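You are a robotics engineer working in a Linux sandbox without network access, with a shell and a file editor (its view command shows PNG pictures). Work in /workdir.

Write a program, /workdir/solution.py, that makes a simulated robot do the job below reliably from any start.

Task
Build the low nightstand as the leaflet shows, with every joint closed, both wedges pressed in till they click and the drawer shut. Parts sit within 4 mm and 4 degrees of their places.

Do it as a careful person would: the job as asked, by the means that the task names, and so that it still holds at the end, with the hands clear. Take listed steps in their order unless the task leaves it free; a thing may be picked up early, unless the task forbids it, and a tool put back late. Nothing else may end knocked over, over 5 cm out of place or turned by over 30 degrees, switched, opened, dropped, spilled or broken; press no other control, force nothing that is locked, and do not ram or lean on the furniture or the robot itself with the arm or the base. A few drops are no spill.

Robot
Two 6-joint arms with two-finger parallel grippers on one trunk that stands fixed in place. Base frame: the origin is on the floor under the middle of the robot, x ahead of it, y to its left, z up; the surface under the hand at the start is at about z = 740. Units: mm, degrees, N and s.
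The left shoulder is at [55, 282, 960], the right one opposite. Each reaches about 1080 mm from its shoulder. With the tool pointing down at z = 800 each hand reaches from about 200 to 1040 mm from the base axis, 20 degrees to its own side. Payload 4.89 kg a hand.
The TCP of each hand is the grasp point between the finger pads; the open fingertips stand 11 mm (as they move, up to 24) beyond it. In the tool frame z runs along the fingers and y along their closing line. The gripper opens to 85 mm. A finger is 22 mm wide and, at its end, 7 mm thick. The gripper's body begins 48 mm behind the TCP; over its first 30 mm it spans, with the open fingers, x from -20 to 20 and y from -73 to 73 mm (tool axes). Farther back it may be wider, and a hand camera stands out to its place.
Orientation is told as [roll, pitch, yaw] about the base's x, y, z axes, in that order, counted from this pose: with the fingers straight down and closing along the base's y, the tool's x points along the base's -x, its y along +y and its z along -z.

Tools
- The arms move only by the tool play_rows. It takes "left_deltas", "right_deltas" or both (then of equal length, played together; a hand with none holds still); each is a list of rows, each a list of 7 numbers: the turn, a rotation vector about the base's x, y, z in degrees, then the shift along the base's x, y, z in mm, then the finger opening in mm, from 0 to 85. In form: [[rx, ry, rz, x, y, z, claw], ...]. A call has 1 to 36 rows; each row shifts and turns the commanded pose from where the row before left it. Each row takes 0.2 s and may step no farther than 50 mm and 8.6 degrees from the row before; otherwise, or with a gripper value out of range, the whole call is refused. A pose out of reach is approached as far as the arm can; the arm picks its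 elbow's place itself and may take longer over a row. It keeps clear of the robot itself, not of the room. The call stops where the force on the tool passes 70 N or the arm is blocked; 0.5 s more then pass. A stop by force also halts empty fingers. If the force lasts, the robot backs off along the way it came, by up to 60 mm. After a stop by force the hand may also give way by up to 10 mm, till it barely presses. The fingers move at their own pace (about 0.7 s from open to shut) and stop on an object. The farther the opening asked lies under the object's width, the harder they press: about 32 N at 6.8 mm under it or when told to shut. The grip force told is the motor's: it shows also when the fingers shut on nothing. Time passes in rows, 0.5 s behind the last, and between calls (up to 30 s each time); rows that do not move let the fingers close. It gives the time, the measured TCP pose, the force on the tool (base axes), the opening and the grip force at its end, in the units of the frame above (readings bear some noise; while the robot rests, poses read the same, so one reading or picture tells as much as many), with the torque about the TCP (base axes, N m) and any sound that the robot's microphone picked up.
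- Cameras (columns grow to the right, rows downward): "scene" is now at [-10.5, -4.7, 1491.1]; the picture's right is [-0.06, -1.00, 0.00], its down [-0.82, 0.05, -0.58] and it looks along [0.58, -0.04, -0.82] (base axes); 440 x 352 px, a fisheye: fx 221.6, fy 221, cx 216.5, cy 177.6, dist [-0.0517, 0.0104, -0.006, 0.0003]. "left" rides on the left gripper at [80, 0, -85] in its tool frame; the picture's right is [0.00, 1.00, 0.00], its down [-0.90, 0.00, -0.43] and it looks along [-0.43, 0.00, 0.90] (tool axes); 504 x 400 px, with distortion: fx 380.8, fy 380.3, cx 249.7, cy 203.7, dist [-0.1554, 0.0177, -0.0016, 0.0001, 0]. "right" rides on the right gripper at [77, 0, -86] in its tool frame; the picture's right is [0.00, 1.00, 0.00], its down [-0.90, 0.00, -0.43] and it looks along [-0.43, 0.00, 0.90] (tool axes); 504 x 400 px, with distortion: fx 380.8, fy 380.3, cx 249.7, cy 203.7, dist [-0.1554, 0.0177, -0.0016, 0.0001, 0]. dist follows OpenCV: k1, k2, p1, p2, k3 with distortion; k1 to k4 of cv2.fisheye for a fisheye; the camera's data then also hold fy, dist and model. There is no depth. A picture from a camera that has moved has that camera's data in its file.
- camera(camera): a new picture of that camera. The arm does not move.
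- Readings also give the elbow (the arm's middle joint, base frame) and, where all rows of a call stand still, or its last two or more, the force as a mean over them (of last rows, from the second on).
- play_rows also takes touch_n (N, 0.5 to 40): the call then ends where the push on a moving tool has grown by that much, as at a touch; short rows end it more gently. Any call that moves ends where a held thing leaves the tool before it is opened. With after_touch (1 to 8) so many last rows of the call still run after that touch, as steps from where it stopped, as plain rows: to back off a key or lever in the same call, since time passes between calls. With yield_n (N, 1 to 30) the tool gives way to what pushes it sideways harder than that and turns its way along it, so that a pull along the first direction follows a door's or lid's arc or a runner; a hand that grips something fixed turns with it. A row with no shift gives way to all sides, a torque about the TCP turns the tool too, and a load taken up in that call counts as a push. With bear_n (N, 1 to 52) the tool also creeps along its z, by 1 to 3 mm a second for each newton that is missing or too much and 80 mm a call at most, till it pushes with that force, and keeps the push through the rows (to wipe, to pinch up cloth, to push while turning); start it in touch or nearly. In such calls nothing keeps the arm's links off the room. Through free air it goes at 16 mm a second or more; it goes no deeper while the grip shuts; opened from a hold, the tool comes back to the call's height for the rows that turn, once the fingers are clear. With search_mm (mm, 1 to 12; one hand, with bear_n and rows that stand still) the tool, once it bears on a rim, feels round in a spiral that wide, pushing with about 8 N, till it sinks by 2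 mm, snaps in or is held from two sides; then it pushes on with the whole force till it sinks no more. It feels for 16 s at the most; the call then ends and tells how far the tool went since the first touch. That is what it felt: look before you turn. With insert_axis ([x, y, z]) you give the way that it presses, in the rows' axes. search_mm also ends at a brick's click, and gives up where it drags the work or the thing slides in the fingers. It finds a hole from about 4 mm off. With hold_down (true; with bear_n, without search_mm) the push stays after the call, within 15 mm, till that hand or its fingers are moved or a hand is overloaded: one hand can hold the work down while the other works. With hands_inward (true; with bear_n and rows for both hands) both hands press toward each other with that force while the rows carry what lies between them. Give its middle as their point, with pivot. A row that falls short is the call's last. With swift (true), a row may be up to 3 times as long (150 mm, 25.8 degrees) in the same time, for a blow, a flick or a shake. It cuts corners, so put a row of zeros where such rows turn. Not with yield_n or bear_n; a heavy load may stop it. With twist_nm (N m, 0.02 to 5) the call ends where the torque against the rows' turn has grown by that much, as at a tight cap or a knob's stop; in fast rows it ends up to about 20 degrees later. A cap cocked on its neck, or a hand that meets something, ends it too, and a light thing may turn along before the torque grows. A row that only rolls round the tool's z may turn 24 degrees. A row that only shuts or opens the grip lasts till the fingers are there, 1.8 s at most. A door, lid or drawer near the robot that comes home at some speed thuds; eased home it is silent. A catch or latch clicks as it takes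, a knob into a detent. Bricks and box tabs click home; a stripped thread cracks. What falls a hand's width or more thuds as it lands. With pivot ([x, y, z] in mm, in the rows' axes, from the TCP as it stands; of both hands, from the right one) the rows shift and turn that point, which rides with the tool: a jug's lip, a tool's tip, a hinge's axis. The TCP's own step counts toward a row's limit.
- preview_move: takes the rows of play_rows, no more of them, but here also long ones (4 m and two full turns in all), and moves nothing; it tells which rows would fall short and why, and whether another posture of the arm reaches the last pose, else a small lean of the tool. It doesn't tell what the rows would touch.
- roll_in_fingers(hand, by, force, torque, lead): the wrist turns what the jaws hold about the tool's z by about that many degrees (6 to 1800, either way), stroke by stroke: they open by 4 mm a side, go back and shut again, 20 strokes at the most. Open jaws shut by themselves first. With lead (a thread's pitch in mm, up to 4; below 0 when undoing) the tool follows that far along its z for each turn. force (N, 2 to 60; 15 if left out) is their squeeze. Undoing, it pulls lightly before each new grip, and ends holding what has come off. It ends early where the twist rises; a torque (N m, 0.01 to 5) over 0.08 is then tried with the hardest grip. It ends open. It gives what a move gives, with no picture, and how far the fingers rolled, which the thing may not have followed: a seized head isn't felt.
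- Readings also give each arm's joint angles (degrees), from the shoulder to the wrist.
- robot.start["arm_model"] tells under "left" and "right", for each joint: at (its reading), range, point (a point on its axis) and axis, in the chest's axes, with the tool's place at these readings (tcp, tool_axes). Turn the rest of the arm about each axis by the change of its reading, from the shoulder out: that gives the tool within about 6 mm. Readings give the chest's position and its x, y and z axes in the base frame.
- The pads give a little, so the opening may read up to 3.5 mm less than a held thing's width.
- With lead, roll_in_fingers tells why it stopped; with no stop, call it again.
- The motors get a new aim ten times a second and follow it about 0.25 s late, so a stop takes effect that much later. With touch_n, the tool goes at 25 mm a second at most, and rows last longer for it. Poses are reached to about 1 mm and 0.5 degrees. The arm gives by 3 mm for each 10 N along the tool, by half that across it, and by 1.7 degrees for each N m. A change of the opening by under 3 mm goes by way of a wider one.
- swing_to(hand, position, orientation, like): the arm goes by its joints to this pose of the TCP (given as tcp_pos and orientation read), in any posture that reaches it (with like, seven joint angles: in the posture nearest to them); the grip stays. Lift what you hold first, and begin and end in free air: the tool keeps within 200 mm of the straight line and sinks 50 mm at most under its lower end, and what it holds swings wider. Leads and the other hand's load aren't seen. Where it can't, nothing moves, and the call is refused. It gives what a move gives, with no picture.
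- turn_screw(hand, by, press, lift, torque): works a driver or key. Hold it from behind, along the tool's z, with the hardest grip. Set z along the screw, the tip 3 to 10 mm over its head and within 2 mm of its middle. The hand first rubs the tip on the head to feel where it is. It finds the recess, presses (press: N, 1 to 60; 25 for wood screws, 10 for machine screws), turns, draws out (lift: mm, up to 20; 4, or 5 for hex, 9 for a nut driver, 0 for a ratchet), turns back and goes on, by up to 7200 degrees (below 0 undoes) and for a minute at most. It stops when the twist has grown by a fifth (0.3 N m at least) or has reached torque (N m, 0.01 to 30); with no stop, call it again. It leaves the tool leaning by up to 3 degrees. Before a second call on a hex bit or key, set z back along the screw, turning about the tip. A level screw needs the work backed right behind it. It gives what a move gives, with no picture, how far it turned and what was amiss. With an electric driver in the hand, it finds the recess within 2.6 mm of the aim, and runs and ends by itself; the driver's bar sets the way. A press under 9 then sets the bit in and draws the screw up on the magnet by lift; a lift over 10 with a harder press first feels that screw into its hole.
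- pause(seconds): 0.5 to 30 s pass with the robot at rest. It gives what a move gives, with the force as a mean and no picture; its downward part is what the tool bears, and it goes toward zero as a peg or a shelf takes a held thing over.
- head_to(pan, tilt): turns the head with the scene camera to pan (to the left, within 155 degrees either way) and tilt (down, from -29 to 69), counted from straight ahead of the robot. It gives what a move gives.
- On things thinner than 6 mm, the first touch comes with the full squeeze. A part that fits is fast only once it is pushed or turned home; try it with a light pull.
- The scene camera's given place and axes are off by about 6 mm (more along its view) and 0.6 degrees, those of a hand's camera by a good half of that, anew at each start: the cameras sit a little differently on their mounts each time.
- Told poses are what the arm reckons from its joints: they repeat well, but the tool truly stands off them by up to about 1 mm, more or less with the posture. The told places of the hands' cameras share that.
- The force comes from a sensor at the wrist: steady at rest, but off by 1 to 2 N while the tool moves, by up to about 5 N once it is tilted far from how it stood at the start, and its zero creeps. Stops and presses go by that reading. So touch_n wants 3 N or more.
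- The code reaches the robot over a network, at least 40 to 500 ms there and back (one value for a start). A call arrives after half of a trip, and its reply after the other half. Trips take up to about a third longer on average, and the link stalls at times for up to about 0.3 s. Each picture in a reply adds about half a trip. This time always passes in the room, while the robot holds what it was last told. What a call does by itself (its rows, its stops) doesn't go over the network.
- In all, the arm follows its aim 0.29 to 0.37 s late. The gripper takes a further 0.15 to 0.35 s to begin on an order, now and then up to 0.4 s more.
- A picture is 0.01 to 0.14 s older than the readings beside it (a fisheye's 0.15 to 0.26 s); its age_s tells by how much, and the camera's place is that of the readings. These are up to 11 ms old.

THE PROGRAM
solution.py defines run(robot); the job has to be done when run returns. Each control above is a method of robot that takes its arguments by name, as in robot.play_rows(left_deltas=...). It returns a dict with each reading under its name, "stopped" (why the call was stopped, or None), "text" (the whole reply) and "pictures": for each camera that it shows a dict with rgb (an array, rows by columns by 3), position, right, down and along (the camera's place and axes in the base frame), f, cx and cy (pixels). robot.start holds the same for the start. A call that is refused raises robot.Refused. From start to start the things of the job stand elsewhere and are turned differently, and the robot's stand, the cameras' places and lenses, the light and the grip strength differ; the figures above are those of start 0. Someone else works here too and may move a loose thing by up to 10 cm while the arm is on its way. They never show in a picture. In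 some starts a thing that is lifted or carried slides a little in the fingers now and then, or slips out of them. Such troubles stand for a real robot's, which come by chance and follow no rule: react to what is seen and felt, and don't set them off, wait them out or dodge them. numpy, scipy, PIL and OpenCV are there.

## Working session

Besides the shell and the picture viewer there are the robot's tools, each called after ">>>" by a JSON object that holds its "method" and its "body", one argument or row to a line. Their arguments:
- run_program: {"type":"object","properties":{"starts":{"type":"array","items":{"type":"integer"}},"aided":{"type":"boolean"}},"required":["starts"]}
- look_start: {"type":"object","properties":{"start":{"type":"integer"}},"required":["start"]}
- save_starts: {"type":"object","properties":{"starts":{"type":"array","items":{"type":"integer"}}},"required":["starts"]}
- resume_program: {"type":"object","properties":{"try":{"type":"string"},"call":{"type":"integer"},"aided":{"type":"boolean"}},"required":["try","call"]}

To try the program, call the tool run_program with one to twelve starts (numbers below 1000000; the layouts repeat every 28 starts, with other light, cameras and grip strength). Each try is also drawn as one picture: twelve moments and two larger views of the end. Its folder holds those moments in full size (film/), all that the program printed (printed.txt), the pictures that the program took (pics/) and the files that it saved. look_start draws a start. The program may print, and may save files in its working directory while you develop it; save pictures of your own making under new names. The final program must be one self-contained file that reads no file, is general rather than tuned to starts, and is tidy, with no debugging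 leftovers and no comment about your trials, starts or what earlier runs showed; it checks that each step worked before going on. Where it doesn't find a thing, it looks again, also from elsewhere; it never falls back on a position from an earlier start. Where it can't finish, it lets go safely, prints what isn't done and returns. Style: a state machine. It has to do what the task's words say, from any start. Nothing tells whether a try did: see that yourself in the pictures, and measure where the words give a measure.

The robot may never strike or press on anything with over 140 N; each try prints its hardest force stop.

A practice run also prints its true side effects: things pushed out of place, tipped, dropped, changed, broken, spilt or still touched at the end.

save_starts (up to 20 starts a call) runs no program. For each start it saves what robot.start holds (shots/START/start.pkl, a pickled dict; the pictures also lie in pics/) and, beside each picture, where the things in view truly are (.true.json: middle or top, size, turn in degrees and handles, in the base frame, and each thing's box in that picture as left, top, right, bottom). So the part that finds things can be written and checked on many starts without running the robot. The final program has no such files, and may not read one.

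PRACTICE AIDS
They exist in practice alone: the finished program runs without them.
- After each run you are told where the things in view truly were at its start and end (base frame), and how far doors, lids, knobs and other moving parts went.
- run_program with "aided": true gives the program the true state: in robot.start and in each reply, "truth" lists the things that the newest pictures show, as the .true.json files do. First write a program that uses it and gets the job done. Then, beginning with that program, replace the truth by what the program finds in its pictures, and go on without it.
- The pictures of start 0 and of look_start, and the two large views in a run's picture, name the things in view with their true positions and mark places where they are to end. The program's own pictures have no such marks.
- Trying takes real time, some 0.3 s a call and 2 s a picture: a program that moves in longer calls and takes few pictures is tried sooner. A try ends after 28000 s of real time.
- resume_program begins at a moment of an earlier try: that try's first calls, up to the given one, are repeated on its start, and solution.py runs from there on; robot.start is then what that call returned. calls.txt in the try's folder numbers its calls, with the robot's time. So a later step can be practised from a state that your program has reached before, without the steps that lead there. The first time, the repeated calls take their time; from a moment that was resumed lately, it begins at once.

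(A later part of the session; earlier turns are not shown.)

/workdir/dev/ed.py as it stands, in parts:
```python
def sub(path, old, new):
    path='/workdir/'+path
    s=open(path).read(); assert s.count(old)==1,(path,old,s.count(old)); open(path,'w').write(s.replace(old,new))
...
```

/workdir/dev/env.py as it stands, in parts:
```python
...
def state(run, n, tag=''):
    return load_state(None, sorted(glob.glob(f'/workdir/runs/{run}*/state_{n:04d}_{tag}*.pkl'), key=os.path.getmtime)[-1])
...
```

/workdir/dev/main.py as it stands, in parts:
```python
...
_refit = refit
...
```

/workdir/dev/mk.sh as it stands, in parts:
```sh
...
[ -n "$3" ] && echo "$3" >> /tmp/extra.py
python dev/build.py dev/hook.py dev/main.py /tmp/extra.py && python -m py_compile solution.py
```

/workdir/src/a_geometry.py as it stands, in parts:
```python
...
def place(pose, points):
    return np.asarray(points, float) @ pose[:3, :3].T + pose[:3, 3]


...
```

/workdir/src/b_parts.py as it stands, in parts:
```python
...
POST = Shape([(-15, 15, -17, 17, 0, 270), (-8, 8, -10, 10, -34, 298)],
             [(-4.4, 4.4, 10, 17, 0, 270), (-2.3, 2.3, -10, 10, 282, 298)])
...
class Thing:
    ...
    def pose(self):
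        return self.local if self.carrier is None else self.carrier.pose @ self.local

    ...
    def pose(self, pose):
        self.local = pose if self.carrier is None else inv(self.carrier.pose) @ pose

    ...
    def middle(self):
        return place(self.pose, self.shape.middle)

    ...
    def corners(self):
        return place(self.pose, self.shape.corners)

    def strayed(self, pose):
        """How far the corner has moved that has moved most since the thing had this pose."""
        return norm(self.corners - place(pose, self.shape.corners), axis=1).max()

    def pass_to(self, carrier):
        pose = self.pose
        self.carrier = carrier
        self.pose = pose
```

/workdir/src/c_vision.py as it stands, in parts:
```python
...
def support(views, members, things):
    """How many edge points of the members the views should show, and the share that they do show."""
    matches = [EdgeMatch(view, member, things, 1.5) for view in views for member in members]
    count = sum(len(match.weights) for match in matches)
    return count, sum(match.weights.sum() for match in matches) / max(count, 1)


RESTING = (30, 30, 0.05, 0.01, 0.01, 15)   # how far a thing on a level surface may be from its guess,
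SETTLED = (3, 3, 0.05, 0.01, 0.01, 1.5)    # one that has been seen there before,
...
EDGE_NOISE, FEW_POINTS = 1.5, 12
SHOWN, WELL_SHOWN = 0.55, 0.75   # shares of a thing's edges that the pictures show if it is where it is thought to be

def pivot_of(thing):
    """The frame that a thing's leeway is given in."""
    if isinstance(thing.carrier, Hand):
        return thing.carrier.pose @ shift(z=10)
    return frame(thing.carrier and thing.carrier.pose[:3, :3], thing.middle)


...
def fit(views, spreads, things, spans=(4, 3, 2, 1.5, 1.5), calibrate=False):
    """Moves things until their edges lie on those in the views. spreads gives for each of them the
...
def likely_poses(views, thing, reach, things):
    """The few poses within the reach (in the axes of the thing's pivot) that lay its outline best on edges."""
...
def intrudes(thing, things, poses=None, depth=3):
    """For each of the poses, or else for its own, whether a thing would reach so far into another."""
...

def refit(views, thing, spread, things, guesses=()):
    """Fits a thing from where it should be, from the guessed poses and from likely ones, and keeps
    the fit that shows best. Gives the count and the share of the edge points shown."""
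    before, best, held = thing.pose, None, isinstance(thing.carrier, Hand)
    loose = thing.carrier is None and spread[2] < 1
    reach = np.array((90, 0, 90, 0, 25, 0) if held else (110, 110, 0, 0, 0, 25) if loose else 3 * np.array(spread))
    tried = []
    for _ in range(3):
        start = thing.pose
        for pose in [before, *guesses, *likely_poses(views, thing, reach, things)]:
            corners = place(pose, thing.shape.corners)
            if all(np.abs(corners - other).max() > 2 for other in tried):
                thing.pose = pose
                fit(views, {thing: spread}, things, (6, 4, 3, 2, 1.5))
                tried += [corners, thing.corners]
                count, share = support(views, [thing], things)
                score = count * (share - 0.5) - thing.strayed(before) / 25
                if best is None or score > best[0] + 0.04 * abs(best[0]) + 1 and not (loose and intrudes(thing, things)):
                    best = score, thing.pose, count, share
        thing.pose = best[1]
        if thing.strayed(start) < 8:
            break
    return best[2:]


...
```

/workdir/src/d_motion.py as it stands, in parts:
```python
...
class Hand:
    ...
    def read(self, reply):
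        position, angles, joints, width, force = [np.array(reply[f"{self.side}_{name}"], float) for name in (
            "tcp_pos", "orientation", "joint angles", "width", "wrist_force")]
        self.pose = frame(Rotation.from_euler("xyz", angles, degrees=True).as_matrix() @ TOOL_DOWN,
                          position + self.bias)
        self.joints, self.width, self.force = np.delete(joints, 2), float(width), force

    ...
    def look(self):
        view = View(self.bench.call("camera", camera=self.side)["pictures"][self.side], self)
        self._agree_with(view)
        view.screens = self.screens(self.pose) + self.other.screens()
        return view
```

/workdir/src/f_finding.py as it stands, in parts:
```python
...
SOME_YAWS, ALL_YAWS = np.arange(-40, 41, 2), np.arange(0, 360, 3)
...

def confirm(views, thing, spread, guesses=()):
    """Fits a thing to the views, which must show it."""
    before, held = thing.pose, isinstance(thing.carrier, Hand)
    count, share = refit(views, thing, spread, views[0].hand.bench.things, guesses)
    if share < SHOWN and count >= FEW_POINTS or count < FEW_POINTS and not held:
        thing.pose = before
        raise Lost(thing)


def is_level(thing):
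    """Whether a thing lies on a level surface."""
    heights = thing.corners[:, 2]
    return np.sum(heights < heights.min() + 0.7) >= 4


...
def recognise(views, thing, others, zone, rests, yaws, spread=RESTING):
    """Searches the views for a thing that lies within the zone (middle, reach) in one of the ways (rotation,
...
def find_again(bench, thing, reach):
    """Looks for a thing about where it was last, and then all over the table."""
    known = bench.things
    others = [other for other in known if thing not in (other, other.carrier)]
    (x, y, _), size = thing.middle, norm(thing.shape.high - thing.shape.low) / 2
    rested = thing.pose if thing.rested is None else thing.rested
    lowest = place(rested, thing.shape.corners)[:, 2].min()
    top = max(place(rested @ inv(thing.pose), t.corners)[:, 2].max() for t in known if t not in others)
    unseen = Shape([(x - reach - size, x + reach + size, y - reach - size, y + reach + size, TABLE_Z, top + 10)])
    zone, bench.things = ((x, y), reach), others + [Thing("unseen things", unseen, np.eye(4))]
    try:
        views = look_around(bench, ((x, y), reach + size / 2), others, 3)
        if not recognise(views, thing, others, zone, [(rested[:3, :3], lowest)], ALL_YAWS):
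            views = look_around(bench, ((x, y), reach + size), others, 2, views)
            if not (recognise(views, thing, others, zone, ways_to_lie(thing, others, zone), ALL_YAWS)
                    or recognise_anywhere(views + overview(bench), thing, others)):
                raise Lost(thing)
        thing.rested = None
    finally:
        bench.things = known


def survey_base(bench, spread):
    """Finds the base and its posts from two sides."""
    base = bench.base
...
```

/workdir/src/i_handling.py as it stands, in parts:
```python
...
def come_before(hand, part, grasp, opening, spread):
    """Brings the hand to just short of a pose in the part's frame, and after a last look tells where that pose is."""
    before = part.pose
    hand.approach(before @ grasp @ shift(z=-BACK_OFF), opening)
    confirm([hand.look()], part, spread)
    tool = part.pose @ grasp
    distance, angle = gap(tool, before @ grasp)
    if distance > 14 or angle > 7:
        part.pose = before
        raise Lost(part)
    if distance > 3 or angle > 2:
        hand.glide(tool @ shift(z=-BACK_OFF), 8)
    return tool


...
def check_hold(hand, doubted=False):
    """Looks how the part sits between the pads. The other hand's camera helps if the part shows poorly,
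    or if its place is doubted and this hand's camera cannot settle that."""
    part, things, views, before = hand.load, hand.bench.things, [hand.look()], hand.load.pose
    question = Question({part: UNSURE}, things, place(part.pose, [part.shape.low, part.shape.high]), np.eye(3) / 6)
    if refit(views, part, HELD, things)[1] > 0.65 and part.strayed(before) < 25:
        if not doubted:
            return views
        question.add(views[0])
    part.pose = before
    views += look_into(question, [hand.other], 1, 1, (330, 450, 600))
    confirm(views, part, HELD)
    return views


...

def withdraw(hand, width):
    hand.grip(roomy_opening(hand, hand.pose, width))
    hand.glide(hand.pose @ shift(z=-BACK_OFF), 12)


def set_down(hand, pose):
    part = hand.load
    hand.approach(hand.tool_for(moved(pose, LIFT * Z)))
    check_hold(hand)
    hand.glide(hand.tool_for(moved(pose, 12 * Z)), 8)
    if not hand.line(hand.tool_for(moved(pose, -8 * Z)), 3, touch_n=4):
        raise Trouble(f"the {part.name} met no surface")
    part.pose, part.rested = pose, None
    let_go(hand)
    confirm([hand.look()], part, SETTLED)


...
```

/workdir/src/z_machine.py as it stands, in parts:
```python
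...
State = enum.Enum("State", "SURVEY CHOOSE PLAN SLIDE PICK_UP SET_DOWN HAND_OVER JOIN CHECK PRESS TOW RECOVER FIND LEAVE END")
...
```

```bash
cd /workdir; cat src/z_machine.py; cat /tmp/tb.py; cat dev/env.py; cat dev/brief.py; cat dev/last.sh dev/ovs.py
```

```text
# ---------------------------------------------------------------------------
# The state machine
# ---------------------------------------------------------------------------
State = enum.Enum("State", "SURVEY CHOOSE PLAN SLIDE PICK_UP SET_DOWN HAND_OVER JOIN CHECK PRESS TOW RECOVER FIND LEAVE END")
MOST_TROUBLES, MOST_STATES = 14, 120   # for one joint


class Builder:
    """Each state has a method of its name, which does its work and gives the next state."""

    def __init__(self, robot):
        self.bench = Bench(robot)
        self.joints = leaflet(self.bench)
        self.state, self.troubles, self.states = State.SURVEY, [], 0
        self.joint = self.part = self.path = self.step = self.grasps = None
        self.missing = {}   # things to be looked for, and how far from where they were

    def advance(self):
        self.states += 1
        if len(self.troubles) > MOST_TROUBLES or self.states > MOST_STATES:
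            self.state = State.LEAVE
        try:
            self.state = getattr(self, self.state.name.lower())()
        except Trouble as trouble:
            print(f"{self.state.name}: {trouble}")
            self.troubles.append((self.state, trouble))
            self.state = State.RECOVER

    def survey(self):
        survey(self.bench)
        return State.CHOOSE

    def choose(self):
        """Settles what is next: a joint, or the towing of the base, or a part that is in the way of that."""
        bench, open_joints = self.bench, [joint for joint in self.joints if not joint.closed]
        if not open_joints:
            return State.LEAVE
        self.joint, self.path, bench.attempt = open_joints[0], None, None
        if self.joint.part:
            return State.CHECK
        held = [hand.load for hand in bench.hands if hand.load]
        post, sites = self.joints[0].part, [POST_SITE] * (not self.joints[1].closed) + [SITE]
        if post and off_site(post, sites[0]) > (2 if self.joints[2].closed and len(self.troubles) < 4 else 1):
            legs = [towing_path(bench, post, start, site) for start, site in zip([bench.base.pose, *sites], sites)]
            ways = {part: legs[0] if part.shape is POST else sum(legs, []) for part in bench.loose()}
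            self.path, parts = legs[0], held or [part for part in ways if is_in_the_way(part, ways[part])]
            if not parts:
                return State.TOW
            self.part = min(parts, key=lambda part: part.middle[0])
            self.path = ways[self.part]
        elif held:
            self.part, self.path = held[0], None if held[0].shape is self.joint.shape else [bench.base.pose]
        elif self.part not in bench.loose(self.joint.shape):
            self.part = min(bench.loose(self.joint.shape), key=lambda part: abs(part.middle[1]))
        self.joint = next(joint for joint in open_joints if joint.shape is self.part.shape)
        return State.PLAN

    def plan(self):
        """Settles the next thing to do with the part."""
        bench, part, joint = self.bench, self.part, self.joint
        transfer = Clearing(bench, part, self.path) if self.path else Transfer(bench, part)
        self.grasps, self.step = transfer.grasps, None
        if not transfer.held:
            if self.path and part.shape is not POST:
                self.step = best_slide(bench, part, transfer.slide_cost)
            elif joint is self.joints[0] and joint.costs(transfer, transfer.any).min() > 4:
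                self.step = best_slide(bench, bench.base, functools.partial(cost_with_base_slid, transfer, joint))
            if not self.step and not np.isfinite(transfer.present()).any():
                self.step = best_slide(bench, part, Transfer(bench, part).slide_cost)
            if self.step:
                return State.SLIDE
        costs = None if self.path else joint.costs(transfer, transfer.any)
        self.step = transfer.aside(joint) if self.path else transfer.first_step(costs.min(0))
        if self.step is None:
            raise Trouble(f"there is no way to get the {part.name} to its place")
        if not transfer.held:
            return State.PICK_UP
        if self.step.station is None:
            part.local = part.local @ inv(joint.turns[costs[:, self.step.hold[0], -1].argmin()])
            return State.JOIN
        return State.SET_DOWN if self.step.taken is None else State.HAND_OVER

    def slide(self):
        slide(*self.step)
        return State.CHOOSE

    def pick_up(self):
        side, grasp = self.step.hold
        pick_up(self.bench.hands[side], self.part, self.grasps.poses[grasp], self.grasps.widths[grasp])
        return State.PLAN

    def set_down(self):
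        set_down(self.part.carrier, self.step.station)
        return State.CHOOSE

    def hand_over(self):
        grasp = self.step.taken
        hand_over(self.part.carrier, self.step.station, self.grasps.poses[grasp], self.grasps.widths[grasp])
        return State.PLAN

    def join(self):
        self.joint.make(self.part.carrier)
        return State.CHECK

    def check(self):
        joint = self.joint
        joint.inspect()
        if joint.in_line(joint.part, 4):
            if joint.is_home():
                joint.closed, self.troubles, self.states, self.bench.failed = True, [], 0, []
                return State.CHOOSE
            if joint.presses < 3:
                return State.PRESS
        self.reopen(joint.part)
        raise Trouble(f"the {joint.name} does not sit as it should")

    def reopen(self, part):
        """Takes a part for loose again."""
        for joint in self.joints:
            if joint.part is part:
                joint.part, joint.closed = None, False
        part.pass_to(None)

    def press(self):
        self.joint.press()
        return State.CHECK

    def tow(self):
        tow(self.bench, self.joints[0].part, self.path)
        return State.CHOOSE

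    def recover(self):
        """Gets the hands clear, and notes what has to be looked for or done in another way."""
        bench, (state, trouble) = self.bench, self.troubles[-1]
        if isinstance(trouble, Slipped):
            if state is State.JOIN and self.joint.in_line(trouble.thing, 8):
                trouble.thing.pass_to(bench.base)
                self.joint.receive(trouble.thing)
            else:
                self.missing[trouble.thing] = 200
        elif isinstance(trouble, Lost):
            thing = trouble.thing
            if thing.carrier is bench.base and state is State.CHECK and thing is self.joint.part:
                self.reopen(thing)
            if not isinstance(thing.carrier, Hand):
                self.missing[thing.carrier or thing] = 120
        elif bench.attempt:
            bench.failed.append(bench.attempt)
            if state in (State.PICK_UP, State.SLIDE) and not isinstance(trouble, NoWay) and self.part.carrier is None:
                self.missing[self.part] = 120
        for hand in bench.hands:
            hand.retreat()
        return State.SURVEY if state is State.SURVEY else State.FIND

    def find(self):
        if not self.missing:
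            return State.CHOOSE
        thing, reach = next(iter(self.missing.items()))
        before = thing.pose
        find_again(self.bench, thing, reach)
        if thing.strayed(before) > 15:
            self.bench.failed = []
        del self.missing[thing]
        return State.FIND

    def leave(self):
        """Lets go of what is still held, takes the hands away and tells what is not done."""
        for hand in self.bench.hands:
            for action in (lay_aside, lower_and_let_go, Hand.park):
                try:
                    action(hand)
                except Trouble as trouble:
                    print(f"LEAVE: {trouble}")
        undone = [joint.name for joint in self.joints if not joint.closed]
        print("Not done: " + ", ".join(undone) if undone else "The nightstand is built.")
        return State.END


def run(robot):
    builder = Builder(robot)
    while builder.state is not State.END:
        builder.advance()
exec(open('/workdir/dev/env.py').read())
def pic(run, n):
    d = sorted(glob.glob(f'/workdir/runs/{run}*'))[-1]
    calls = [int(l.split()[0]) for l in open(d + '/log.txt') if ' camera{' in l]
    files = sorted([f for f in glob.glob(d + '/pics/*.png') if not os.path.basename(f).startswith('000')], key=lambda f: int(os.path.basename(f).split('_')[0]))
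    return files[len(files) - len(calls) + calls.index(n)]
def trial(B, thing, calls, run, spread, pose=None):
    b = B.bench; views = [load_view(b, pic(run, n)) for n in calls]
    if pose is not None: thing.pose = pose
    before = thing.pose; t0 = time.time(); out = refit(views, thing, spread, b.things)
    print(run, calls, thing.name, out, (thing.pose - before)[:3, 3].round(1), 'rot', gap(before, thing.pose)[1].round(1), thing.middle.round(1), 'head %.1f' % heading(thing.pose), '%.1fs' % (time.time() - t0))
    return [draw(v, [thing], b.things, 1) for v in views]
import sys, os, pickle, glob, json, time
os.environ['OMP_NUM_THREADS'] = '1'
for _f in sorted(glob.glob('/workdir/src/*.py')):
    exec(compile(open(_f).read(), _f, 'exec'))
np.set_printoptions(suppress=True, linewidth=200, precision=2)
def draw(v, things, all_things=None, sc=2, span=2):
    im = cv2.resize(np.ascontiguousarray(v.rgb[:, :, ::-1]), None, fx=sc, fy=sc, interpolation=cv2.INTER_CUBIC)
    for t in things:
        m = EdgeMatch(v, t, all_things or things, span)
        for p, o, w in zip(m.pixels, m.offsets, m.weights):
            c = (255, 0, 0) if w < .2 else (0, 255, 0) if abs(o) < .7 else (0, 0, 255)
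            cv2.circle(im, tuple(np.round(((p + .5) * sc - .5) * 16).astype(int)), 14, c, -1, cv2.LINE_AA, 4)
    return np.ascontiguousarray(im[::-1, ::-1]) if not v.fisheye else im
def mosaic(ims, n, path):
    ims = list(ims)
    while len(ims) % n: ims.append(np.zeros_like(ims[0]))
    cv2.imwrite(path, np.vstack([np.hstack(ims[i:i+n]) for i in range(0, len(ims), n)]))
def load_survey(d):
    start, out = pickle.load(open(f'{d}/survey.pkl', 'rb'))
    class R: pass
    R.start = start
    b = Bench(R); views = []; truth = {}
    for side, reading, r in out:
        h = getattr(b, side)
        for k in b.hands: k.read(reading)
        v = View(r['pictures'][side], h); v.screens = h.screens(h.pose) + h.other.screens(); views.append(v)
        for t in r.get('truth', []): truth[(t['name'], tuple(t['centre']))] = t
    return b, views, list(truth.values())
def load_view(b, path):
    """a picture of a run as a View of the bench's hand"""
    pic = json.load(open(path.replace('.png', '.json'))); pic['rgb'] = cv2.imread(path)[:, :, ::-1].copy()
    h = b.left if 'left' in os.path.basename(path) else b.right
    v = View(pic, h); v.screens = h.screens(v.told @ inv(h.mount)); return v
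_cwd = os.getcwd(); os.chdir('/tmp'); exec(open('/workdir/dev/hook.py').read()); os.chdir(_cwd)
def log(*a): print(*a)
def rel(a, b):
    d = inv(a) @ b
    return np.r_[d[:3, 3], turn_vector(d[:3, :3])].round(2)
def state(run, n, tag=''):
    return load_state(None, sorted(glob.glob(f'/workdir/runs/{run}*/state_{n:04d}_{tag}*.pkl'), key=os.path.getmtime)[-1])
def pic(run, n):
    d = sorted(glob.glob(f'/workdir/runs/{run}*'))[-1]
    calls = [int(l.split()[0]) for l in open(d + '/log.txt') if ' camera{' in l]
    files = sorted([f for f in glob.glob(d + '/pics/*.png') if not os.path.basename(f).startswith('000')], key=lambda f: int(os.path.basename(f).split('_')[0]))
    return files[len(files) - len(calls) + calls.index(n)]
import sys, glob, re
n = int(sys.argv[2]) if len(sys.argv) > 2 else 40; w = int(sys.argv[3]) if len(sys.argv) > 3 else 170
for d in sorted(glob.glob(f'/workdir/runs/{sys.argv[1]}*')):
    out, joint, open_ = [], None, False
    for l in open(d + '/log.txt'):
        l = l.rstrip().replace(', ', ' ')
        m = re.match(r'## (\d+) (\w+) (.*) t=(\d+)', l)
        if m:
            if m[3] != joint or not open_: out.append(f'[{m[3]} t={m[4]}]' if m[3] != joint else '   '); joint, open_ = m[3], True
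            out[-1] += f' {m[1]}:{m[2].lower()}'
        elif re.match(r'!!|Trace|  File|\w*Error|   (CHECKED|TOWED|FOUND)', l) or 'leant' in l:
            l = re.sub(r"; the commanded pose.*", '', l).replace('the force on the tool changed by as much as was asked', 'TOUCH')
            if 'leant' in l: l = l.split()[0] + ' ' + l[l.index('leant') - 30:]
            if len(out) > 1 and l in out[-2:]: continue
            out.append(l); open_ = False
    print('==', d.split('/')[-1]); print('\n'.join(o[:w] for o in out[-n:]))
#!/bin/bash
# last.sh [n] [width] [run-prefix] [grep]: a run's log, shortened
d=$(ls -d /workdir/runs/${3:-}* | tail -1); echo $d
sed -e "s/; the commanded pose now lies on the row's line, as far along as the tool got//; s/the force on the tool changed by as much as was asked/TOUCH/; s/ (right hand)//; s/ (left hand)//; s/; the commanded pose is now the measured one//; s/, / /g; s/camera{'camera': /cam /" $d/log.txt | grep -E "${4:-.}" | tail -n ${1:-60} | cut -c1-${2:-300}
"""ovs.py run:call[_name]... : small overlays in /tmp/a.png"""
import sys, glob, cv2, numpy as np
ims = []
for a in sys.argv[1:]:
    run, calls = a.split(':'); d = sorted(glob.glob(f'/workdir/runs/{run}*'))[-1]
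    for n in calls.split(','):
        for f in sorted(glob.glob(f'{d}/ov/{int(n.split("_")[0]):04d}_{n.split("_")[1] if "_" in n else ""}*.jpg')):
            im = cv2.imread(f)
            for k in range(im.shape[1] // 1008):
                ims.append(cv2.putText(cv2.resize(im[:, k * 1008:(k + 1) * 1008], (630, 500), interpolation=cv2.INTER_AREA), d[-2:] + ' ' + f.split('/')[-1][:-4], (5, 22), 0, .7, (0, 255, 255), 2))
n = min(3 if len(ims) != 4 else 2, len(ims)); print(len(ims))
while len(ims) % n: ims.append(ims[0] * 0)
cv2.imwrite('/tmp/a.png', np.vstack([np.hstack(ims[i:i + n]) for i in range(0, len(ims), n)]))
```

```bash
cd /workdir; cp -r src bak/src_3; python dev/brief.py 028 30 200; ls -la --time-style=full-iso runs/028_start0*/ | head -8
```

```text
== 028_start0
[None t=0] 0:survey
[right post t=40] 26:pick_up 34:set_down 42:pick_up 48:join 59:check
   CHECKED right post CHOOSE [[0.2 0.3 0.2]] [ 0.2  0.3  0.2  0.  -0.   0.1]
[left side arm t=162] 65:slide
[left post t=183] 73:pick_up 81:set_down
[right side arm t=231] 89:slide
[left post t=254] 97:tow
   TOWED [882.0 -302.1 740.0] rot [-0.0 0.0 -24.45]
    109:pick_up
!! TROUBLE 111 PICK_UP the post is not where it was
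    111:find
   FOUND post [ 793. -352.  793.] mine-true [-1.8 -2.2 0.0] tilt 90 62.0s
    147:find 147:pick_up 155:hand_over 166:hand_over 178:join 187:check
   CHECKED left post CHOOSE [[0.3 -0.2 0.5]] [-0.2  0.2  0.5 -0.1  0.1 -0.7]
[lowest back board t=528] 190:tow
   TOWED [814.5 -311.1 740.0] rot [0.0 -0.0 -85.29]
    202:pick_up 211:hand_over
!! TROUBLE 216 HAND_OVER the back board is not where it was
    216:find 216:hand_over
!! TROUBLE 221 HAND_OVER the back board is not where it was
    221:find 221:hand_over
!! TROUBLE 226 HAND_OVER the back board is not where it was
    226:find 226:hand_over
!! TROUBLE 231 HAND_OVER the back board is not where it was
    231:find 231:hand_over
!! TROUBLE 236 HAND_OVER the back board is not where it was
== 028_start1
[None t=0] 0:survey
[right post t=42] 26:pick_up 34:set_down 42:pick_up 51:join 92:check
   CHECKED right post CHOOSE [[-0.1 0.2 0.4]] [ 0.2  0.2  0.4 -0.1  0.5 -1. ]
[left side arm t=218] 98:slide
[left post t=243] 106:pick_up 114:set_down
!! TROUBLE 115 SET_DOWN the right hand has no free way
    115:find 115:set_down
[right side arm t=303] 122:slide
[left post t=330] 130:tow
   TOWED [883.1 -301.4 740.0] rot [0.0 0.0 -24.45]
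    142:pick_up
!! TROUBLE 144 PICK_UP the post is not where it was
    144:find
   FOUND post [ 792. -356.  793.] mine-true [-0.7 -5.6 -0.0] tilt 90 2.2s
    152:find 152:pick_up 160:hand_over 174:hand_over 188:join 206:check
   CHECKED left post CHOOSE [[0.7 -0.4 0.4]] [-0.9  0.3  0.4  0.  -0.2 -1.1]
[lowest back board t=569] 209:tow
   TOWED [813.6 -307.2 740.0] rot [-0.0 -0.0 -85.34]
    222:pick_up 231:hand_over
!! TROUBLE 236 HAND_OVER the back board is not where it was
    236:find 236:hand_over
!! TROUBLE 241 HAND_OVER the back board is not where it was
    241:find 241:hand_over
!! TROUBLE 246 HAND_OVER the back board is not where it was
    246:find 246:hand_over
!! TROUBLE 251 HAND_OVER the back board is not where it was
    251:find 251:hand_over
!! TROUBLE 256 HAND_OVER the back board is not where it was
== 028_start2
[None t=0] 0:survey
[right post t=40] 26:pick_up 34:set_down 42:pick_up 50:join 76:check
   CHECKED right post CHOOSE [[0.2 -0.0 0.1]] [ 0.3 -0.   0.1 -0.   0.2 -1.3]
[left side arm t=182] 80:slide
[left post t=207] 88:pick_up 96:set_down 104:tow
   TOWED [889.5 -300.4 740.0] rot [0.0 0.01 -26.43]
    116:pick_up 126:hand_over 138:join
!! TROUBLE 177 JOIN the left post does not go in
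    178:find 178:join
204 .8 g=19.3 ['the right forearm leant on something up to 45 N' 'hardest press of base trunk or arm so far: 42 N']
205 1.4 g=0.2 ['the right forearm leant on something up to 65 N' 'hardest press of base trunk or arm so far: 58 N']
206 1.4 g=0.1 ['the right forearm leant on something up to 38 N' 'hardest press of base trunk or arm so far: 58 N']
    206:check
   CHECKED left post CHOOSE [[0.5 0.0 0.1]] [-0.5 -0.   0.1  0.  -0.1 -0.7]
[lowest back board t=486] 209:tow
   TOWED [806.2 -302.5 740.0] rot [-0.0 0.0 -81.46]
    221:tow
   TOWED [811.3 -307.2 740.0] rot [-0.0 0.0 -83.64]
    232:pick_up 241:hand_over
!! TROUBLE 246 HAND_OVER the back board is not where it was
    246:find 246:hand_over
!! TROUBLE 251 HAND_OVER the back board is not where it was
    251:find 251:hand_over 263:join
!! TROUBLE 282 JOIN the back board is not where it was
    283:find 283:hand_over
!! TROUBLE 284 HAND_OVER the right hand has no free way
    285:find 285:hand_over
!! TROUBLE 290 HAND_OVER the back board is not where it was
== 028_start3
[left post t=306] 102:tow
   TOWED [881.9 -301.1 740.0] rot [0.0 0.0 -24.46]
    114:pick_up
!! TROUBLE 116 PICK_UP the post is not where it was
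    116:find
   FOUND post [ 797. -344.  793.] mine-true [1.3 5.0 -0.0] tilt 90 15.3s
    128:find 128:pick_up 136:join 147:check
   CHECKED left post CHOOSE [[0.6 -0.4 0.2]] [-0.7  0.4  0.2 -0.  -0.1 -0.3]
[lowest back board t=470] 153:tow
   TOWED [817.6 -313.1 740.0] rot [0.0 -0.0 -86.15]
    166:pick_up 175:hand_over 187:join 199:check
   CHECKED lowest back board CHOOSE [[0.4 0.1 0.5] [-3.7 0.1 0.8]] [-0.3  1.9  0.4  0.1 -0.3  0.1]
[middle back board t=655] 206:pick_up
!! TROUBLE 209 PICK_UP the back board is not where it was
    210:find
   FOUND back board [899. 146. 791.] mine-true [-0.8 -0.7 -0.0] tilt 0 0.7s
    218:find 218:pick_up
!! TROUBLE 220 PICK_UP the back board is not where it was
    221:find
   FOUND back board [899. 146. 791.] mine-true [-0.7 -0.6 -0.0] tilt 0 1.1s
    229:find 229:pick_up
!! TROUBLE 231 PICK_UP the back board is not where it was
    232:find
   FOUND back board [899. 146. 791.] mine-true [-0.6 -0.8 -0.0] tilt 0 1.0s
    240:find 240:pick_up
!! TROUBLE 242 PICK_UP the back board is not where it was
    243:find
   FOUND back board [899. 146. 791.] mine-true [-0.8 -0.7 -0.0] tilt 0 0.9s
    251:find 251:pick_up
!! TROUBLE 253 PICK_UP the back board is not where it was
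total 185480
drwxr-xr-x  5 agent agent    4096 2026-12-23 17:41:58.746247487 +0000 .
drwxr-xr-x 51 agent agent    4096 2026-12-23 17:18:26.306310918 +0000 ..
-rw-r--r--  1 agent agent    4789 1970-01-01 00:00:00.000000000 +0000 calls.txt
drwxr-xr-x  2 agent agent    4096 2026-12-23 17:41:58.710247489 +0000 film
-rw-r--r--  1 agent agent 1297427 1970-01-01 00:00:00.000000000 +0000 film.png
-rw-r--r--  1 agent agent   37245 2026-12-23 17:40:58.387758771 +0000 log.txt
drwxr-xr-x  2 agent agent    4096 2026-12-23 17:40:58.382250198 +0000 ov
```

```bash
cd /workdir; for s in 0:107:112 1:140:145 3:112:117; do IFS=: read a b c <<< $s; awk -v b=$b -v c=$c '$1==b{p=1} $1==c{p=0} p' runs/028_start$a*/log.txt | grep -E "FIT|STEP|TOWED" | cut -c1-200; done; grep -E "FIT post|ALL post" runs/028_start1*/log.txt | tail -22 | cut -c1-150 | tail -12; python dev/ovs.py 028_start0:111 028_start1:144 028_start3:116
```

```text
   FIT base 2 n=658 share=0.92 moved [-2.1  1.1 -0.  -0.   0.   0.6] mine-true [-0.4, -1.1, -0.0] tilt 0
   TOWED [882.0, -302.1, 740.0] rot [-0.0, 0.0, -24.45]
   STEP PICK_UP hand 1 w 34.0 cover 0.46 [-20.   0. 133.] [1. 0. 0.] station [ 842. -152.  959.] 996 7.5s
   FIT post 1 n=161 share=0.22 moved [ 0.5 -0.  -0.   0.  -0.   0.5] mine-true [-4.6, -2.2, -2.5] tilt 90
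   FIT base 2 n=698 share=0.87 moved [-2.6  0.1 -0.   0.  -0.   0.4] mine-true [-0.4, -1.5, -0.0] tilt 0
   TOWED [883.1, -301.4, 740.0] rot [0.0, 0.0, -24.45]
   STEP PICK_UP hand 1 w 34.0 cover 0.62 [-14.   0. 133.] [1. 0. 0.] station [ 806. -194. 1021.] 996 7.9s
   FIT post 1 n=150 share=0.92 moved [  3.9 -28.3   0.   -0.    0.   -0.1] mine-true [-2.1, -30.4, -0.0] tilt 90
   FIT base 2 n=634 share=0.79 moved [-2.   0.5 -0.   0.   0.   0.7] mine-true [0.0, -0.5, -0.0] tilt 0
   TOWED [881.9, -301.1, 740.0] rot [0.0, 0.0, -24.46]
   STEP PICK_UP hand 1 w 34.0 cover 0.46 [-20.   0. 133.] [1. 0. 0.] station [ 842. -152.  959.] 996 8.0s
   FIT post 1 n=193 share=0.30 moved [ 1.7 -1.1  0.  -0.   0.  -0.5] mine-true [-2.6, -2.7, -3.6] tilt 90
   FIT post 1 n=143 share=0.96 moved [ 0.1 -2.  -0.4 -0.1 -0.1 -0.4] mine-true [0.3, 1.6, 0.6] tilt 1
   FIT post 1 n=117 share=0.97 moved [ 0.   0.3 -0.8 -0.1 -0.4  0.1] mine-true [0.1, 0.8, 0.6] tilt 1
   FIT post 1 n=116 share=0.97 moved [ 0.2  0.2  0.2  0.  -0.6 -0. ] mine-true [1.8, -0.5, 1.0] tilt 0
   FIT post 2 n=194 share=0.86 moved [ 0.3 -0.1 -0.3  0.1  0.3 -0.1] mine-true [1.7, -0.9, 0.8] tilt 0
   ALL post 2 n=194 share=0.86 moved [ 0.2  0.   0.   0.  -0.   0. ] mine-true [1.6, -0.9, 0.6] tilt 0
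   FIT post 1 n=115 share=0.95 moved [-0.7  0.2  0.5 -0.   0.4  0. ] mine-true [1.7, -0.9, 1.3] tilt 1
   FIT post 2 n=190 share=0.87 moved [-0.  -0.2 -0.5  0.1 -0.1 -0. ] mine-true [1.2, -1.0, 0.2] tilt 1
   ALL post 2 n=189 share=0.85 moved [ 0.1  0.3 -0.6  0.1 -0.1  0.1] mine-true [0.6, -0.5, 0.5] tilt 1
   FIT post 2 n=234 share=0.89 moved [ 1.6  0.9 -0.4 -0.   0.1 -0.8] mine-true [2.3, -0.1, 0.6] tilt 0
   FIT post 2 n=259 share=0.88 moved [ 0.2 -1.2  1.4 -0.   0.  -0.2] mine-true [2.3, -0.4, 2.0] tilt 0
   ALL post 2 n=261 share=0.76 moved [ 0.4  0.   0.8 -0.   0.1 -0.2] mine-true [2.6, -0.3, 1.4] tilt 0
   FIT post 1 n=113 share=0.92 moved [-3.1  1.  -0.4 -0.1 -0.2  0.1] mine-true [0.6, 2.4, 1.0] tilt 0
3
```

View /tmp/a.png

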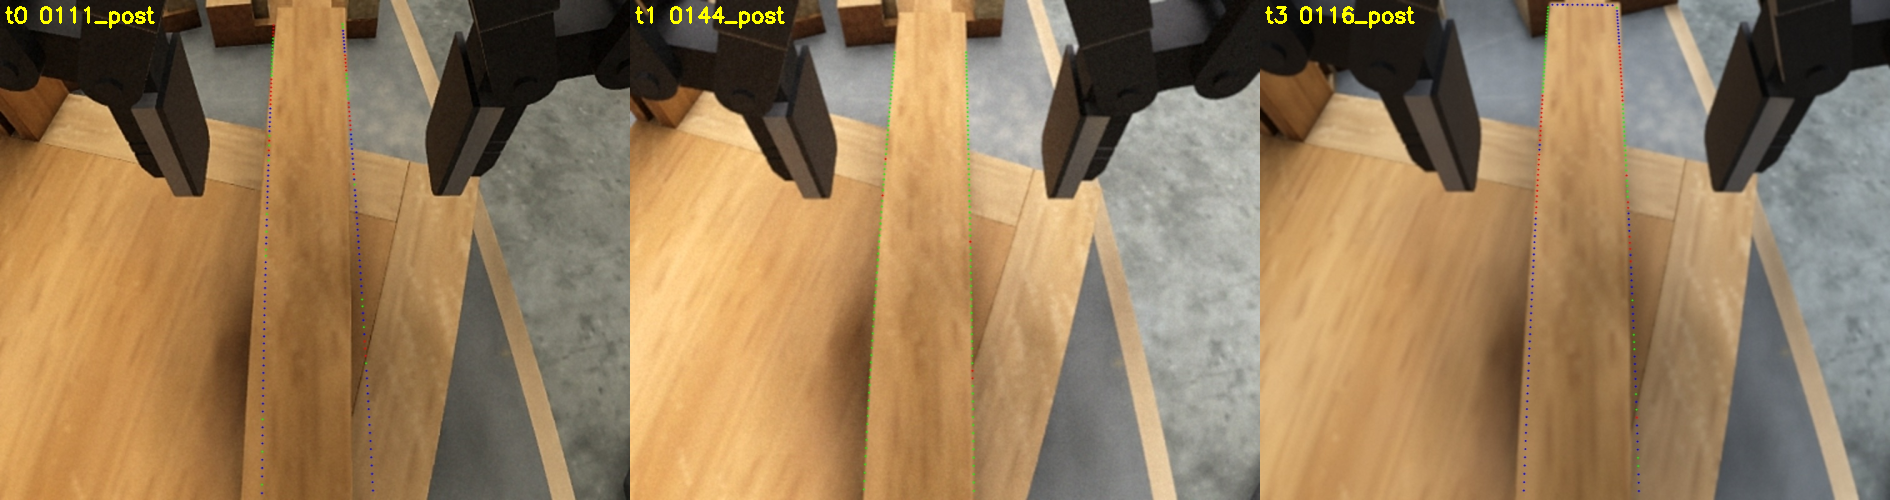

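```bash
cd /workdir; cat > /tmp/t.py <<'E'
exec(open('/workdir/dev/env.py').read())
for run, ns in (('028_start0', (81, 89, 97, 109)), ('028_start3', (102, 114))):
    for n in ns:
        B = state(run, n)
        for t in B.bench.things:
            if t.shape is POST and t.carrier is None: print(run, n, t.middle.round(2), t.corners[:, 2].min().round(2), t.pose[2, :3].round(3), is_level(t))
E
python /tmp/t.py; awk '$1==84{p=1} $1==90{p=0} p' runs/028_start0*/log.txt | cut -c1-220; awk '$1==109{p=1} $1==113{p=0} p' runs/028_start0*/log.txt | cut -c1-220
```

```text
028_start0 89 [ 896.31 -203.64  793.  ] 778.0 [-1. -0. -0.] True
028_start0 97 [ 896.31 -203.64  793.  ] 778.0 [-1. -0. -0.] True
028_start0 109 [ 789.91 -352.16  790.53] 772.84 [-1.   -0.02  0.02] True
028_start3 102 [ 894.43 -200.58  793.  ] 778.0 [-1.  0. -0.] True
028_start3 114 [ 791.68 -350.68  789.44] 772.24 [-1.   -0.02  0.01] True
84 t=222.7 camera{'camera': 'right'} 
   FIT post 1 n=103 share=0.89 moved [-0.   0.  -0.2  0.   0.1  0. ] mine-true [-1.0, -1.5, 0.4] tilt 90
85 t=225.0  Rx4 d=[0.3, 0.1, -28.3] c=0 -> [894.7, -193.9, 822.2] [0.3, -29.8, -70.8] F[0.8, 1.3, 0.5] M[0.06, 0.22, -0.08] w=33.9 g=32.0 
86 t=226.9 {'touch_n': 4} Rx7 d=[0.2, 0.1, -20.1] c=0 -> [894.9, -194.0, 810.4] [0.3, -29.9, -70.8] F[-0.4, 1.5, 2.8] M[-0.06, 0.08, -0.03] w=33.9 g=31.8 ["stopped in row 7 (right hand): the force on the tool changed by 
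87 t=228.6  Rx1 d=[0.0, 0.0, 0.0] c=60 -> [894.9, -194.0, 810.4] [0.2, -29.9, -70.7] F[0.0, 1.2, 2.1] M[0.04, 0.09, -0.04] w=60.5 g=0.0 
88 t=230.6  Rx6 d=[-11.1, 31.0, 57.2] c=60 -> [883.8, -163.2, 867.4] [0.3, -29.9, -70.7] F[0.0, 1.5, 1.9] M[-0.03, 0.09, -0.06] w=60.8 g=0.1 
89 t=230.6 camera{'camera': 'right'} 
   FIT post 1 n=314 share=0.90 moved [ 0.1 -0.3 -0.  -0.  -0.   0.1] mine-true [-1.7, -0.6, -0.0] tilt 90
   STEP SLIDE right side arm [-53. -91.   0.] [ 0.  0. -1.] 5.6s
## 89 SLIDE right side arm t=231
109 t=286.4 camera{'camera': 'right'} 
   doubt 62.34 -> 0.93 with 2 views, 0.9s
   FIT base 2 n=658 share=0.92 moved [-2.1  1.1 -0.  -0.   0.   0.6] mine-true [-0.4, -1.1, -0.0] tilt 0
   TOWED [882.0, -302.1, 740.0] rot [-0.0, 0.0, -24.45]
   STEP PICK_UP hand 1 w 34.0 cover 0.46 [-20.   0. 133.] [1. 0. 0.] station [ 842. -152.  959.] 996 7.5s
## 109 PICK_UP left post t=286
110 t=300.4  Rx15 d=[47.8, 0.4, -49.5] c=60 -> [789.4, -352.1, 876.0] [0.7, 1.0, -99.0] F[0.7, 0.2, 0.8] M[-0.02, 0.1, 0.02] w=60.8 g=0.1 
111 t=300.4 camera{'camera': 'right'} 
   FIT post 1 n=161 share=0.22 moved [ 0.5 -0.  -0.   0.  -0.   0.5] mine-true [-4.6, -2.2, -2.5] tilt 90
!! TROUBLE 111 PICK_UP the post is not where it was
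## 111 FIND left post t=300
112 t=305.0  Rx15 d=[-46.4, -4.5, 190.5] c=85 -> [742.9, -356.8, 1066.7] [0.2, 11.5, 5.7] F[0.7, 0.1, -0.4] M[-0.01, 0.12, 0.02] w=85.1 g=0.0 
```

```bash
cd /workdir; ls -t /tmp/*.py | head -12; grep -l "trial(" /tmp/*.py | xargs tail -n 14 | cut -c1-220 | head -60; grep -hE "FIT back board" runs/028_start*/log.txt | cut -c1-130 | head -24
```

```text
/tmp/t.py
/tmp/extra.py
/tmp/paths.py
/tmp/e.py
/tmp/tb.py
/tmp/scan.py
/tmp/t3.py
/tmp/x.py
/tmp/t2.py
/tmp/t1.py
/tmp/c1.py
/tmp/s3.py
exec(open('/workdir/dev/env.py').read())
def pic(run, n):
    d = sorted(glob.glob(f'/workdir/runs/{run}*'))[-1]
    calls = [int(l.split()[0]) for l in open(d + '/log.txt') if ' camera{' in l]
    files = sorted([f for f in glob.glob(d + '/pics/*.png') if not os.path.basename(f).startswith('000')], key=lambda f: int(os.path.basename(f).split('_')[0]))
    return files[len(files) - len(calls) + calls.index(n)]
def trial(B, thing, calls, run, spread, pose=None):
    b = B.bench; views = [load_view(b, pic(run, n)) for n in calls]
    if pose is not None: thing.pose = pose
    before = thing.pose; t0 = time.time(); out = refit(views, thing, spread, b.things)
    print(run, calls, thing.name, out, (thing.pose - before)[:3, 3].round(1), 'rot', gap(before, thing.pose)[1].round(1), thing.middle.round(1), 'head %.1f' % heading(thing.pose), '%.1fs' % (time.time() - t0))
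    return [draw(v, [thing], b.things, 1) for v in views]
   FIT back board 1 n=87 share=0.90 moved [ 0.3  0.1 -0.   0.  -0.  -0. ] mine-true [-0.0, -0.9, -0.1] tilt 0
   FIT back board 1 n=68 share=0.96 moved [ 0.2  0.3 -0.7  0.1 -1.3  0. ] mine-true [-0.3, -0.8, 1.9] tilt 0
   FIT back board 2 n=217 share=0.80 moved [ 1.   0.8 -0.6  0.1 -0.   0.3] mine-true [-0.9, -0.4, -1.0] tilt 0
   FIT back board 1 n=69 share=0.95 moved [ 0.1 -0.2 -0.3  0.  -2.  -0.2] mine-true [-1.5, -2.3, 1.0] tilt 90
   FIT back board 1 n=165 share=0.98 moved [ 9.9 -0.6 27.9  0.   2.1  0. ] mine-true [28.6, -6.7, 0.1] tilt 90
   FIT back board 1 n=73 share=0.93 moved [-8.8 -0.2  6.3 -0.   1.   0. ] mine-true [-0.3, -12.4, 1.5] tilt 90
   FIT back board 1 n=179 share=0.83 moved [-0.5 -0.4 18.1  0.3  7.5  0.1] mine-true [20.3, -11.7, -0.2] tilt 90
   FIT back board 1 n=72 share=0.95 moved [ 1.4 -0.   0.6  0.   0.5 -0.1] mine-true [1.4, -10.8, 0.9] tilt 90
   FIT back board 1 n=137 share=0.95 moved [26.  -0.6 15.9  0.  -2.7 -0. ] mine-true [26.1, -0.4, -0.1] tilt 90
   FIT back board 1 n=73 share=0.93 moved [ 0.1 -0.1 -0.4 -0.  -0.3 -0. ] mine-true [0.9, -11.5, 1.2] tilt 90
   FIT back board 1 n=178 share=0.86 moved [-3.3 -0.2 11.2  0.4  6.9  0.1] mine-true [13.3, -11.3, 0.1] tilt 90
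   FIT back board 1 n=73 share=0.96 moved [ 0.  -0.1 -0.1 -0.  -0.2 -0. ] mine-true [1.0, -11.4, 1.0] tilt 90
   FIT back board 1 n=155 share=0.97 moved [14.9 -1.1 22.3  0.1  2.1  0.1] mine-true [28.9, -8.1, -0.3] tilt 90
   FIT back board 1 n=161 share=0.79 moved [ 1.8 -0.8  0.  -0.   0.  -0.4] mine-true [2.0, -1.4, -0.1] tilt 0
   FIT back board 1 n=93 share=0.93 moved [ 0.6  0.  14.9 -0.1 -0.4  0.1] mine-true [15.0, 1.0, -7.9] tilt 0
   FIT back board 2 n=220 share=0.82 moved [-0.8 -0.5 -0.3 -0.   0.1 -0. ] mine-true [2.2, 0.5, 1.2] tilt 0
   FIT back board 1 n=94 share=0.93 moved [ 1.4 -0.3 13.2 -0.  -2.4 -0. ] mine-true [10.8, -7.6, -0.0] tilt 90
   FIT back board 1 n=201 share=0.92 moved [-18.4   1.5  33.1   0.4   8.   -0. ] mine-true [41.6, -27.3, 0.3] tilt 90
   FIT back board 1 n=92 share=0.92 moved [ 0.  -0.3  0.2 -0.   0.6 -0. ] mine-true [12.2, -6.9, 0.4] tilt 90
   FIT back board 1 n=173 share=0.99 moved [-5.7  1.7 21.7  0.3  3.4  0.1] mine-true [33.8, -15.2, 1.0] tilt 90
   FIT back board 1 n=92 share=0.92 moved [ 0.  -0.4 -0.1 -0.   0.6 -0. ] mine-true [13.1, -7.1, 0.5] tilt 90
   FIT back board 1 n=197 share=0.92 moved [-16.8   1.2  26.1   0.4   6.4   0.1] mine-true [37.5, -22.7, 0.7] tilt 90
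   FIT back board 1 n=93 share=0.92 moved [ 0.4 -0.2 -0.7 -0.   0.   0.1] mine-true [12.0, -6.5, 0.0] tilt 90
   FIT back board 1 n=165 share=0.99 moved [-0.2  2.  19.7  0.6  1.2  0.1] mine-true [31.4, -12.4, 0.6] tilt 90
```

```bash
cd /workdir; cat dev/ed.py; cat > /tmp/e.py <<'E'
exec(open('/workdir/dev/ed.py').read())
sub('src/c_vision.py', '''def refit(views, thing, spread, things, guesses=()):
    """Fits a thing from where it should be, from the guessed poses and from likely ones, and keeps
    the fit that shows best. Gives the count and the share of the edge points shown."""
    before, best, held = thing.pose, None, isinstance(thing.carrier, Hand)
    loose = thing.carrier is None and spread[2] < 1
    reach = np.array((90, 0, 90, 0, 25, 0) if held else (110, 110, 0, 0, 0, 25) if loose else 3 * np.array(spread))
    tried = []
    for _ in range(3):
        start = thing.pose
        for pose in [before, *guesses, *likely_poses(views, thing, reach, things)]:
            corners = place(pose, thing.shape.corners)
            if all(np.abs(corners - other).max() > 2 for other in tried):
                thing.pose = pose
                fit(views, {thing: spread}, things, (6, 4, 3, 2, 1.5))
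                tried += [corners, thing.corners]
                count, share = support(views, [thing], things)
                score = count * (share - 0.5) - thing.strayed(before) / 25
                if best is None or score > best[0] + 0.04 * abs(best[0]) + 1 and not (loose and intrudes(thing, things)):
                    best = score, thing.pose, count, share
        thing.pose = best[1]
        if thing.strayed(start) < 8:
            break
    return best[2:]
''', '''def refit(views, thing, spread, things, guesses=(), enough=1.0):
    """Fits a thing from where it should be and, unless that shows a large enough share of its edges, from the
    guessed poses and from likely ones. Keeps the best fit, and gives the count and the share of its edge points."""
    before, held = thing.pose, isinstance(thing.carrier, Hand)
    loose, tried = thing.carrier is None and spread[2] < 1, []
    reach = np.array((90, 0, 90, 0, 25, 0) if held else (110, 110, 0, 0, 0, 25) if loose else 3 * np.array(spread))

    def fit_from(pose):
        thing.pose = pose
        tried.append(thing.corners)
        fit(views, {thing: spread}, things, (6, 4, 3, 2, 1.5))
        tried.append(thing.corners)
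        count, share = support(views, [thing], things)
        return count * (share - 0.5) - thing.strayed(before) / 25, thing.pose, count, share

    best, start = fit_from(before), before
    for _ in range(3 * (best[3] < enough)):
        thing.pose = start
        for pose in [*guesses, *likely_poses(views, thing, reach, things)]:
            if all(np.abs(place(pose, thing.shape.corners) - corners).max() > 2 for corners in tried):
                rival = fit_from(pose)
                if rival[0] > best[0] + 0.04 * abs(best[0]) + 1 and not (loose and intrudes(thing, things)):
                    best = rival
        thing.pose = best[1]
        if thing.strayed(start) < 8:
            break
        start = best[1]
    return best[2:]
''')
sub('src/f_finding.py', '''def confirm(views, thing, spread, guesses=()):''', '''def confirm(views, thing, spread, guesses=(), enough=1.0):''')
sub('src/f_finding.py', '''refit(views, thing, spread, views[0].hand.bench.things, guesses)''', '''refit(views, thing, spread, views[0].hand.bench.things, guesses, enough)''')
sub('src/i_handling.py', '''    confirm([hand.look()], part, spread)
    tool = part.pose @ grasp''', '''    confirm([hand.look()], part, spread, enough=FAIRLY_SHOWN)
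    tool = part.pose @ grasp''')
sub('src/i_handling.py', '''    confirm([hand.look()], part, SETTLED)
''', '''    confirm([hand.look()], part, SETTLED, enough=FAIRLY_SHOWN)
''')
sub('src/c_vision.py', '''SHOWN, WELL_SHOWN = 0.55, 0.75   # shares of a thing's edges that the pictures show if it is where it is thought to be''',
 '''SHOWN, FAIRLY_SHOWN, WELL_SHOWN = 0.55, 0.68, 0.75   # shares of its edges that show if a thing is where it should be''')
sub('src/i_handling.py', '''part.strayed(before) < 25:''', '''part.strayed(before) < 6:''')
sub('src/i_handling.py', '''[1] > 0.65 and''', '''[1] > FAIRLY_SHOWN and''')
sub('src/i_handling.py', '''        withdraw(hand, width)
        survey_base(bench, RESTING)
    finally:
        for part in riders:
            part.pass_to(None)
''', '''    finally:
        for part in riders:
            part.pass_to(None)
    withdraw(hand, width)
    survey_base(bench, RESTING)
''')
sub('src/f_finding.py', '''        if not recognise(views, thing, others, zone, [(rested[:3, :3], lowest)], ALL_YAWS):
            views''', '''        if not recognise(views, thing, others, zone, [(rested[:3, :3], lowest)], SOME_YAWS):
            views''')
sub('src/z_machine.py', '''        if thing.strayed(before) > 15:
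            self.bench.failed = []
''', '''        if thing.strayed(before) > 15:
            self.bench.failed = []
''')
sub('src/z_machine.py', '''        elif bench.attempt:
            bench.failed.append(bench.attempt)
            if state in (State.PICK_UP, State.SLIDE) and not isinstance(trouble, NoWay) and self.part.carrier is None:
                self.missing[self.part] = 120
''', '''        elif state in (State.PICK_UP, State.SLIDE) and not isinstance(trouble, NoWay) and self.part.carrier is None:
            self.missing[self.part] = 120
        if bench.attempt and not isinstance(trouble, Slipped):
            bench.failed.append(bench.attempt)
''')
sub('dev/hook.py', '''def refit(views, thing, spread, things, guesses=()):
    before, pivot = thing.pose, pivot_of(thing)
    out = _refit(views, thing, spread, things, guesses)''', '''def refit(views, thing, spread, things, guesses=(), enough=1.0):
    before, pivot = thing.pose, pivot_of(thing)
    out = _refit(views, thing, spread, things, guesses, enough)''') if 'def refit' in open('dev/hook.py').read() else None
sub('dev/main.py', '''def refit(views, thing, spread, things, guesses=()):
    before, pivot = thing.pose, pivot_of(thing)
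    out = _refit(views, thing, spread, things, guesses)''', '''def refit(views, thing, spread, things, guesses=(), enough=1.0):
    before, pivot = thing.pose, pivot_of(thing)
    out = _refit(views, thing, spread, things, guesses, enough)''') if 'def refit' in open('dev/main.py').read() else None
E
python /tmp/e.py; dev/mk.sh 028_start0 202 "def until(b): return len(b.troubles) > 3 or b.joints[6].closed" CHOOSE
```

```text
def sub(path, old, new):
    path='/workdir/'+path
    s=open(path).read(); assert s.count(old)==1,(path,old,s.count(old)); open(path,'w').write(s.replace(old,new))
def between(path, a, b, new):
    path='/workdir/'+path
    s=open(path).read(); i=s.index(a); j=s.index(b,i) if b else len(s); open(path,'w').write(s[:i]+new+s[j:])
/workdir/runs/028_start0/state_0202_CHOOSE.pkl
```

>>> {"method": "resume_program", "body": {
  "try": "028_start0",
  "call": 202,
  "aided": true
}}

```text
start 0: the program ran to its end; ended at 686 s after 34 calls; force stops 0; side effects: low board is still touched; picture: runs/029_start0/film.png
truly, at the start (base frame, mm): nightstand base middle [954.0, -114.0, 759.0], turned -86.0 degrees; grooved post middle [923.0, -309.0, 755.0], turned -90.0 degrees; left side arm middle [781.0, -579.0, 765.0], turned 148.0 degrees; grooved post middle [899.0, -381.0, 755.0], turned -89.0 degrees; right side arm middle [951.0, -552.0, 765.0], turned 29.0 degrees; back board middle [900.0, 97.0, 791.0], turned 0.0 degrees; back board middle [900.0, 147.0, 791.0], turned 0.0 degrees; back board middle [900.0, 197.0, 791.0], turned 0.0 degrees; lugged top panel middle [900.0, 247.0, 861.0], turned 0.0 degrees; oak-fronted drawer box middle [919.0, 404.0, 790.0], turned 173.0 degrees; walnut wedge middle [753.0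, -80.0, 765.0], turned -90.0 degrees; walnut wedge middle [753.0, -140.0, 765.0], turned -90.0 degrees
truly, at the end (base frame, mm): nightstand base middle [815.0, -311.0, 759.0], turned -175.0 degrees; grooved post middle [692.0, -431.0, 909.0], turned 4.0 degrees; left side arm middle [765.0, -646.0, 765.0], turned 179.0 degrees; grooved post middle [957.0, -409.0, 909.0], turned -175.0 degrees; right side arm middle [901.0, -638.0, 765.0], turned 35.0 degrees; back board middle [823.0, -77.0, 1058.0], turned -59.0 degrees; back board middle [902.0, 147.0, 791.0], turned 0.0 degrees; lugged top panel middle [900.0, 247.0, 861.0], turned 0.0 degrees; oak-fronted drawer box middle [919.0, 404.0, 790.0], turned 173.0 degrees
HAND_OVER: the back board is not where it was
HAND_OVER: the back board is not where it was
HAND_OVER: the back board is not where it was
HAND_OVER: the back board is not where it was
calls 236 t 686.1 made 2
```

```bash
cd /workdir; python dev/brief.py 029 40 200
```

```text
== 029_start0
[lowest back board t=0] 202:pick_up 211:hand_over
!! TROUBLE 219 HAND_OVER the back board is not where it was
    219:find 219:hand_over
!! TROUBLE 226 HAND_OVER the back board is not where it was
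    226:find 226:hand_over
!! TROUBLE 231 HAND_OVER the back board is not where it was
    231:find 231:hand_over
!! TROUBLE 236 HAND_OVER the back board is not where it was
```

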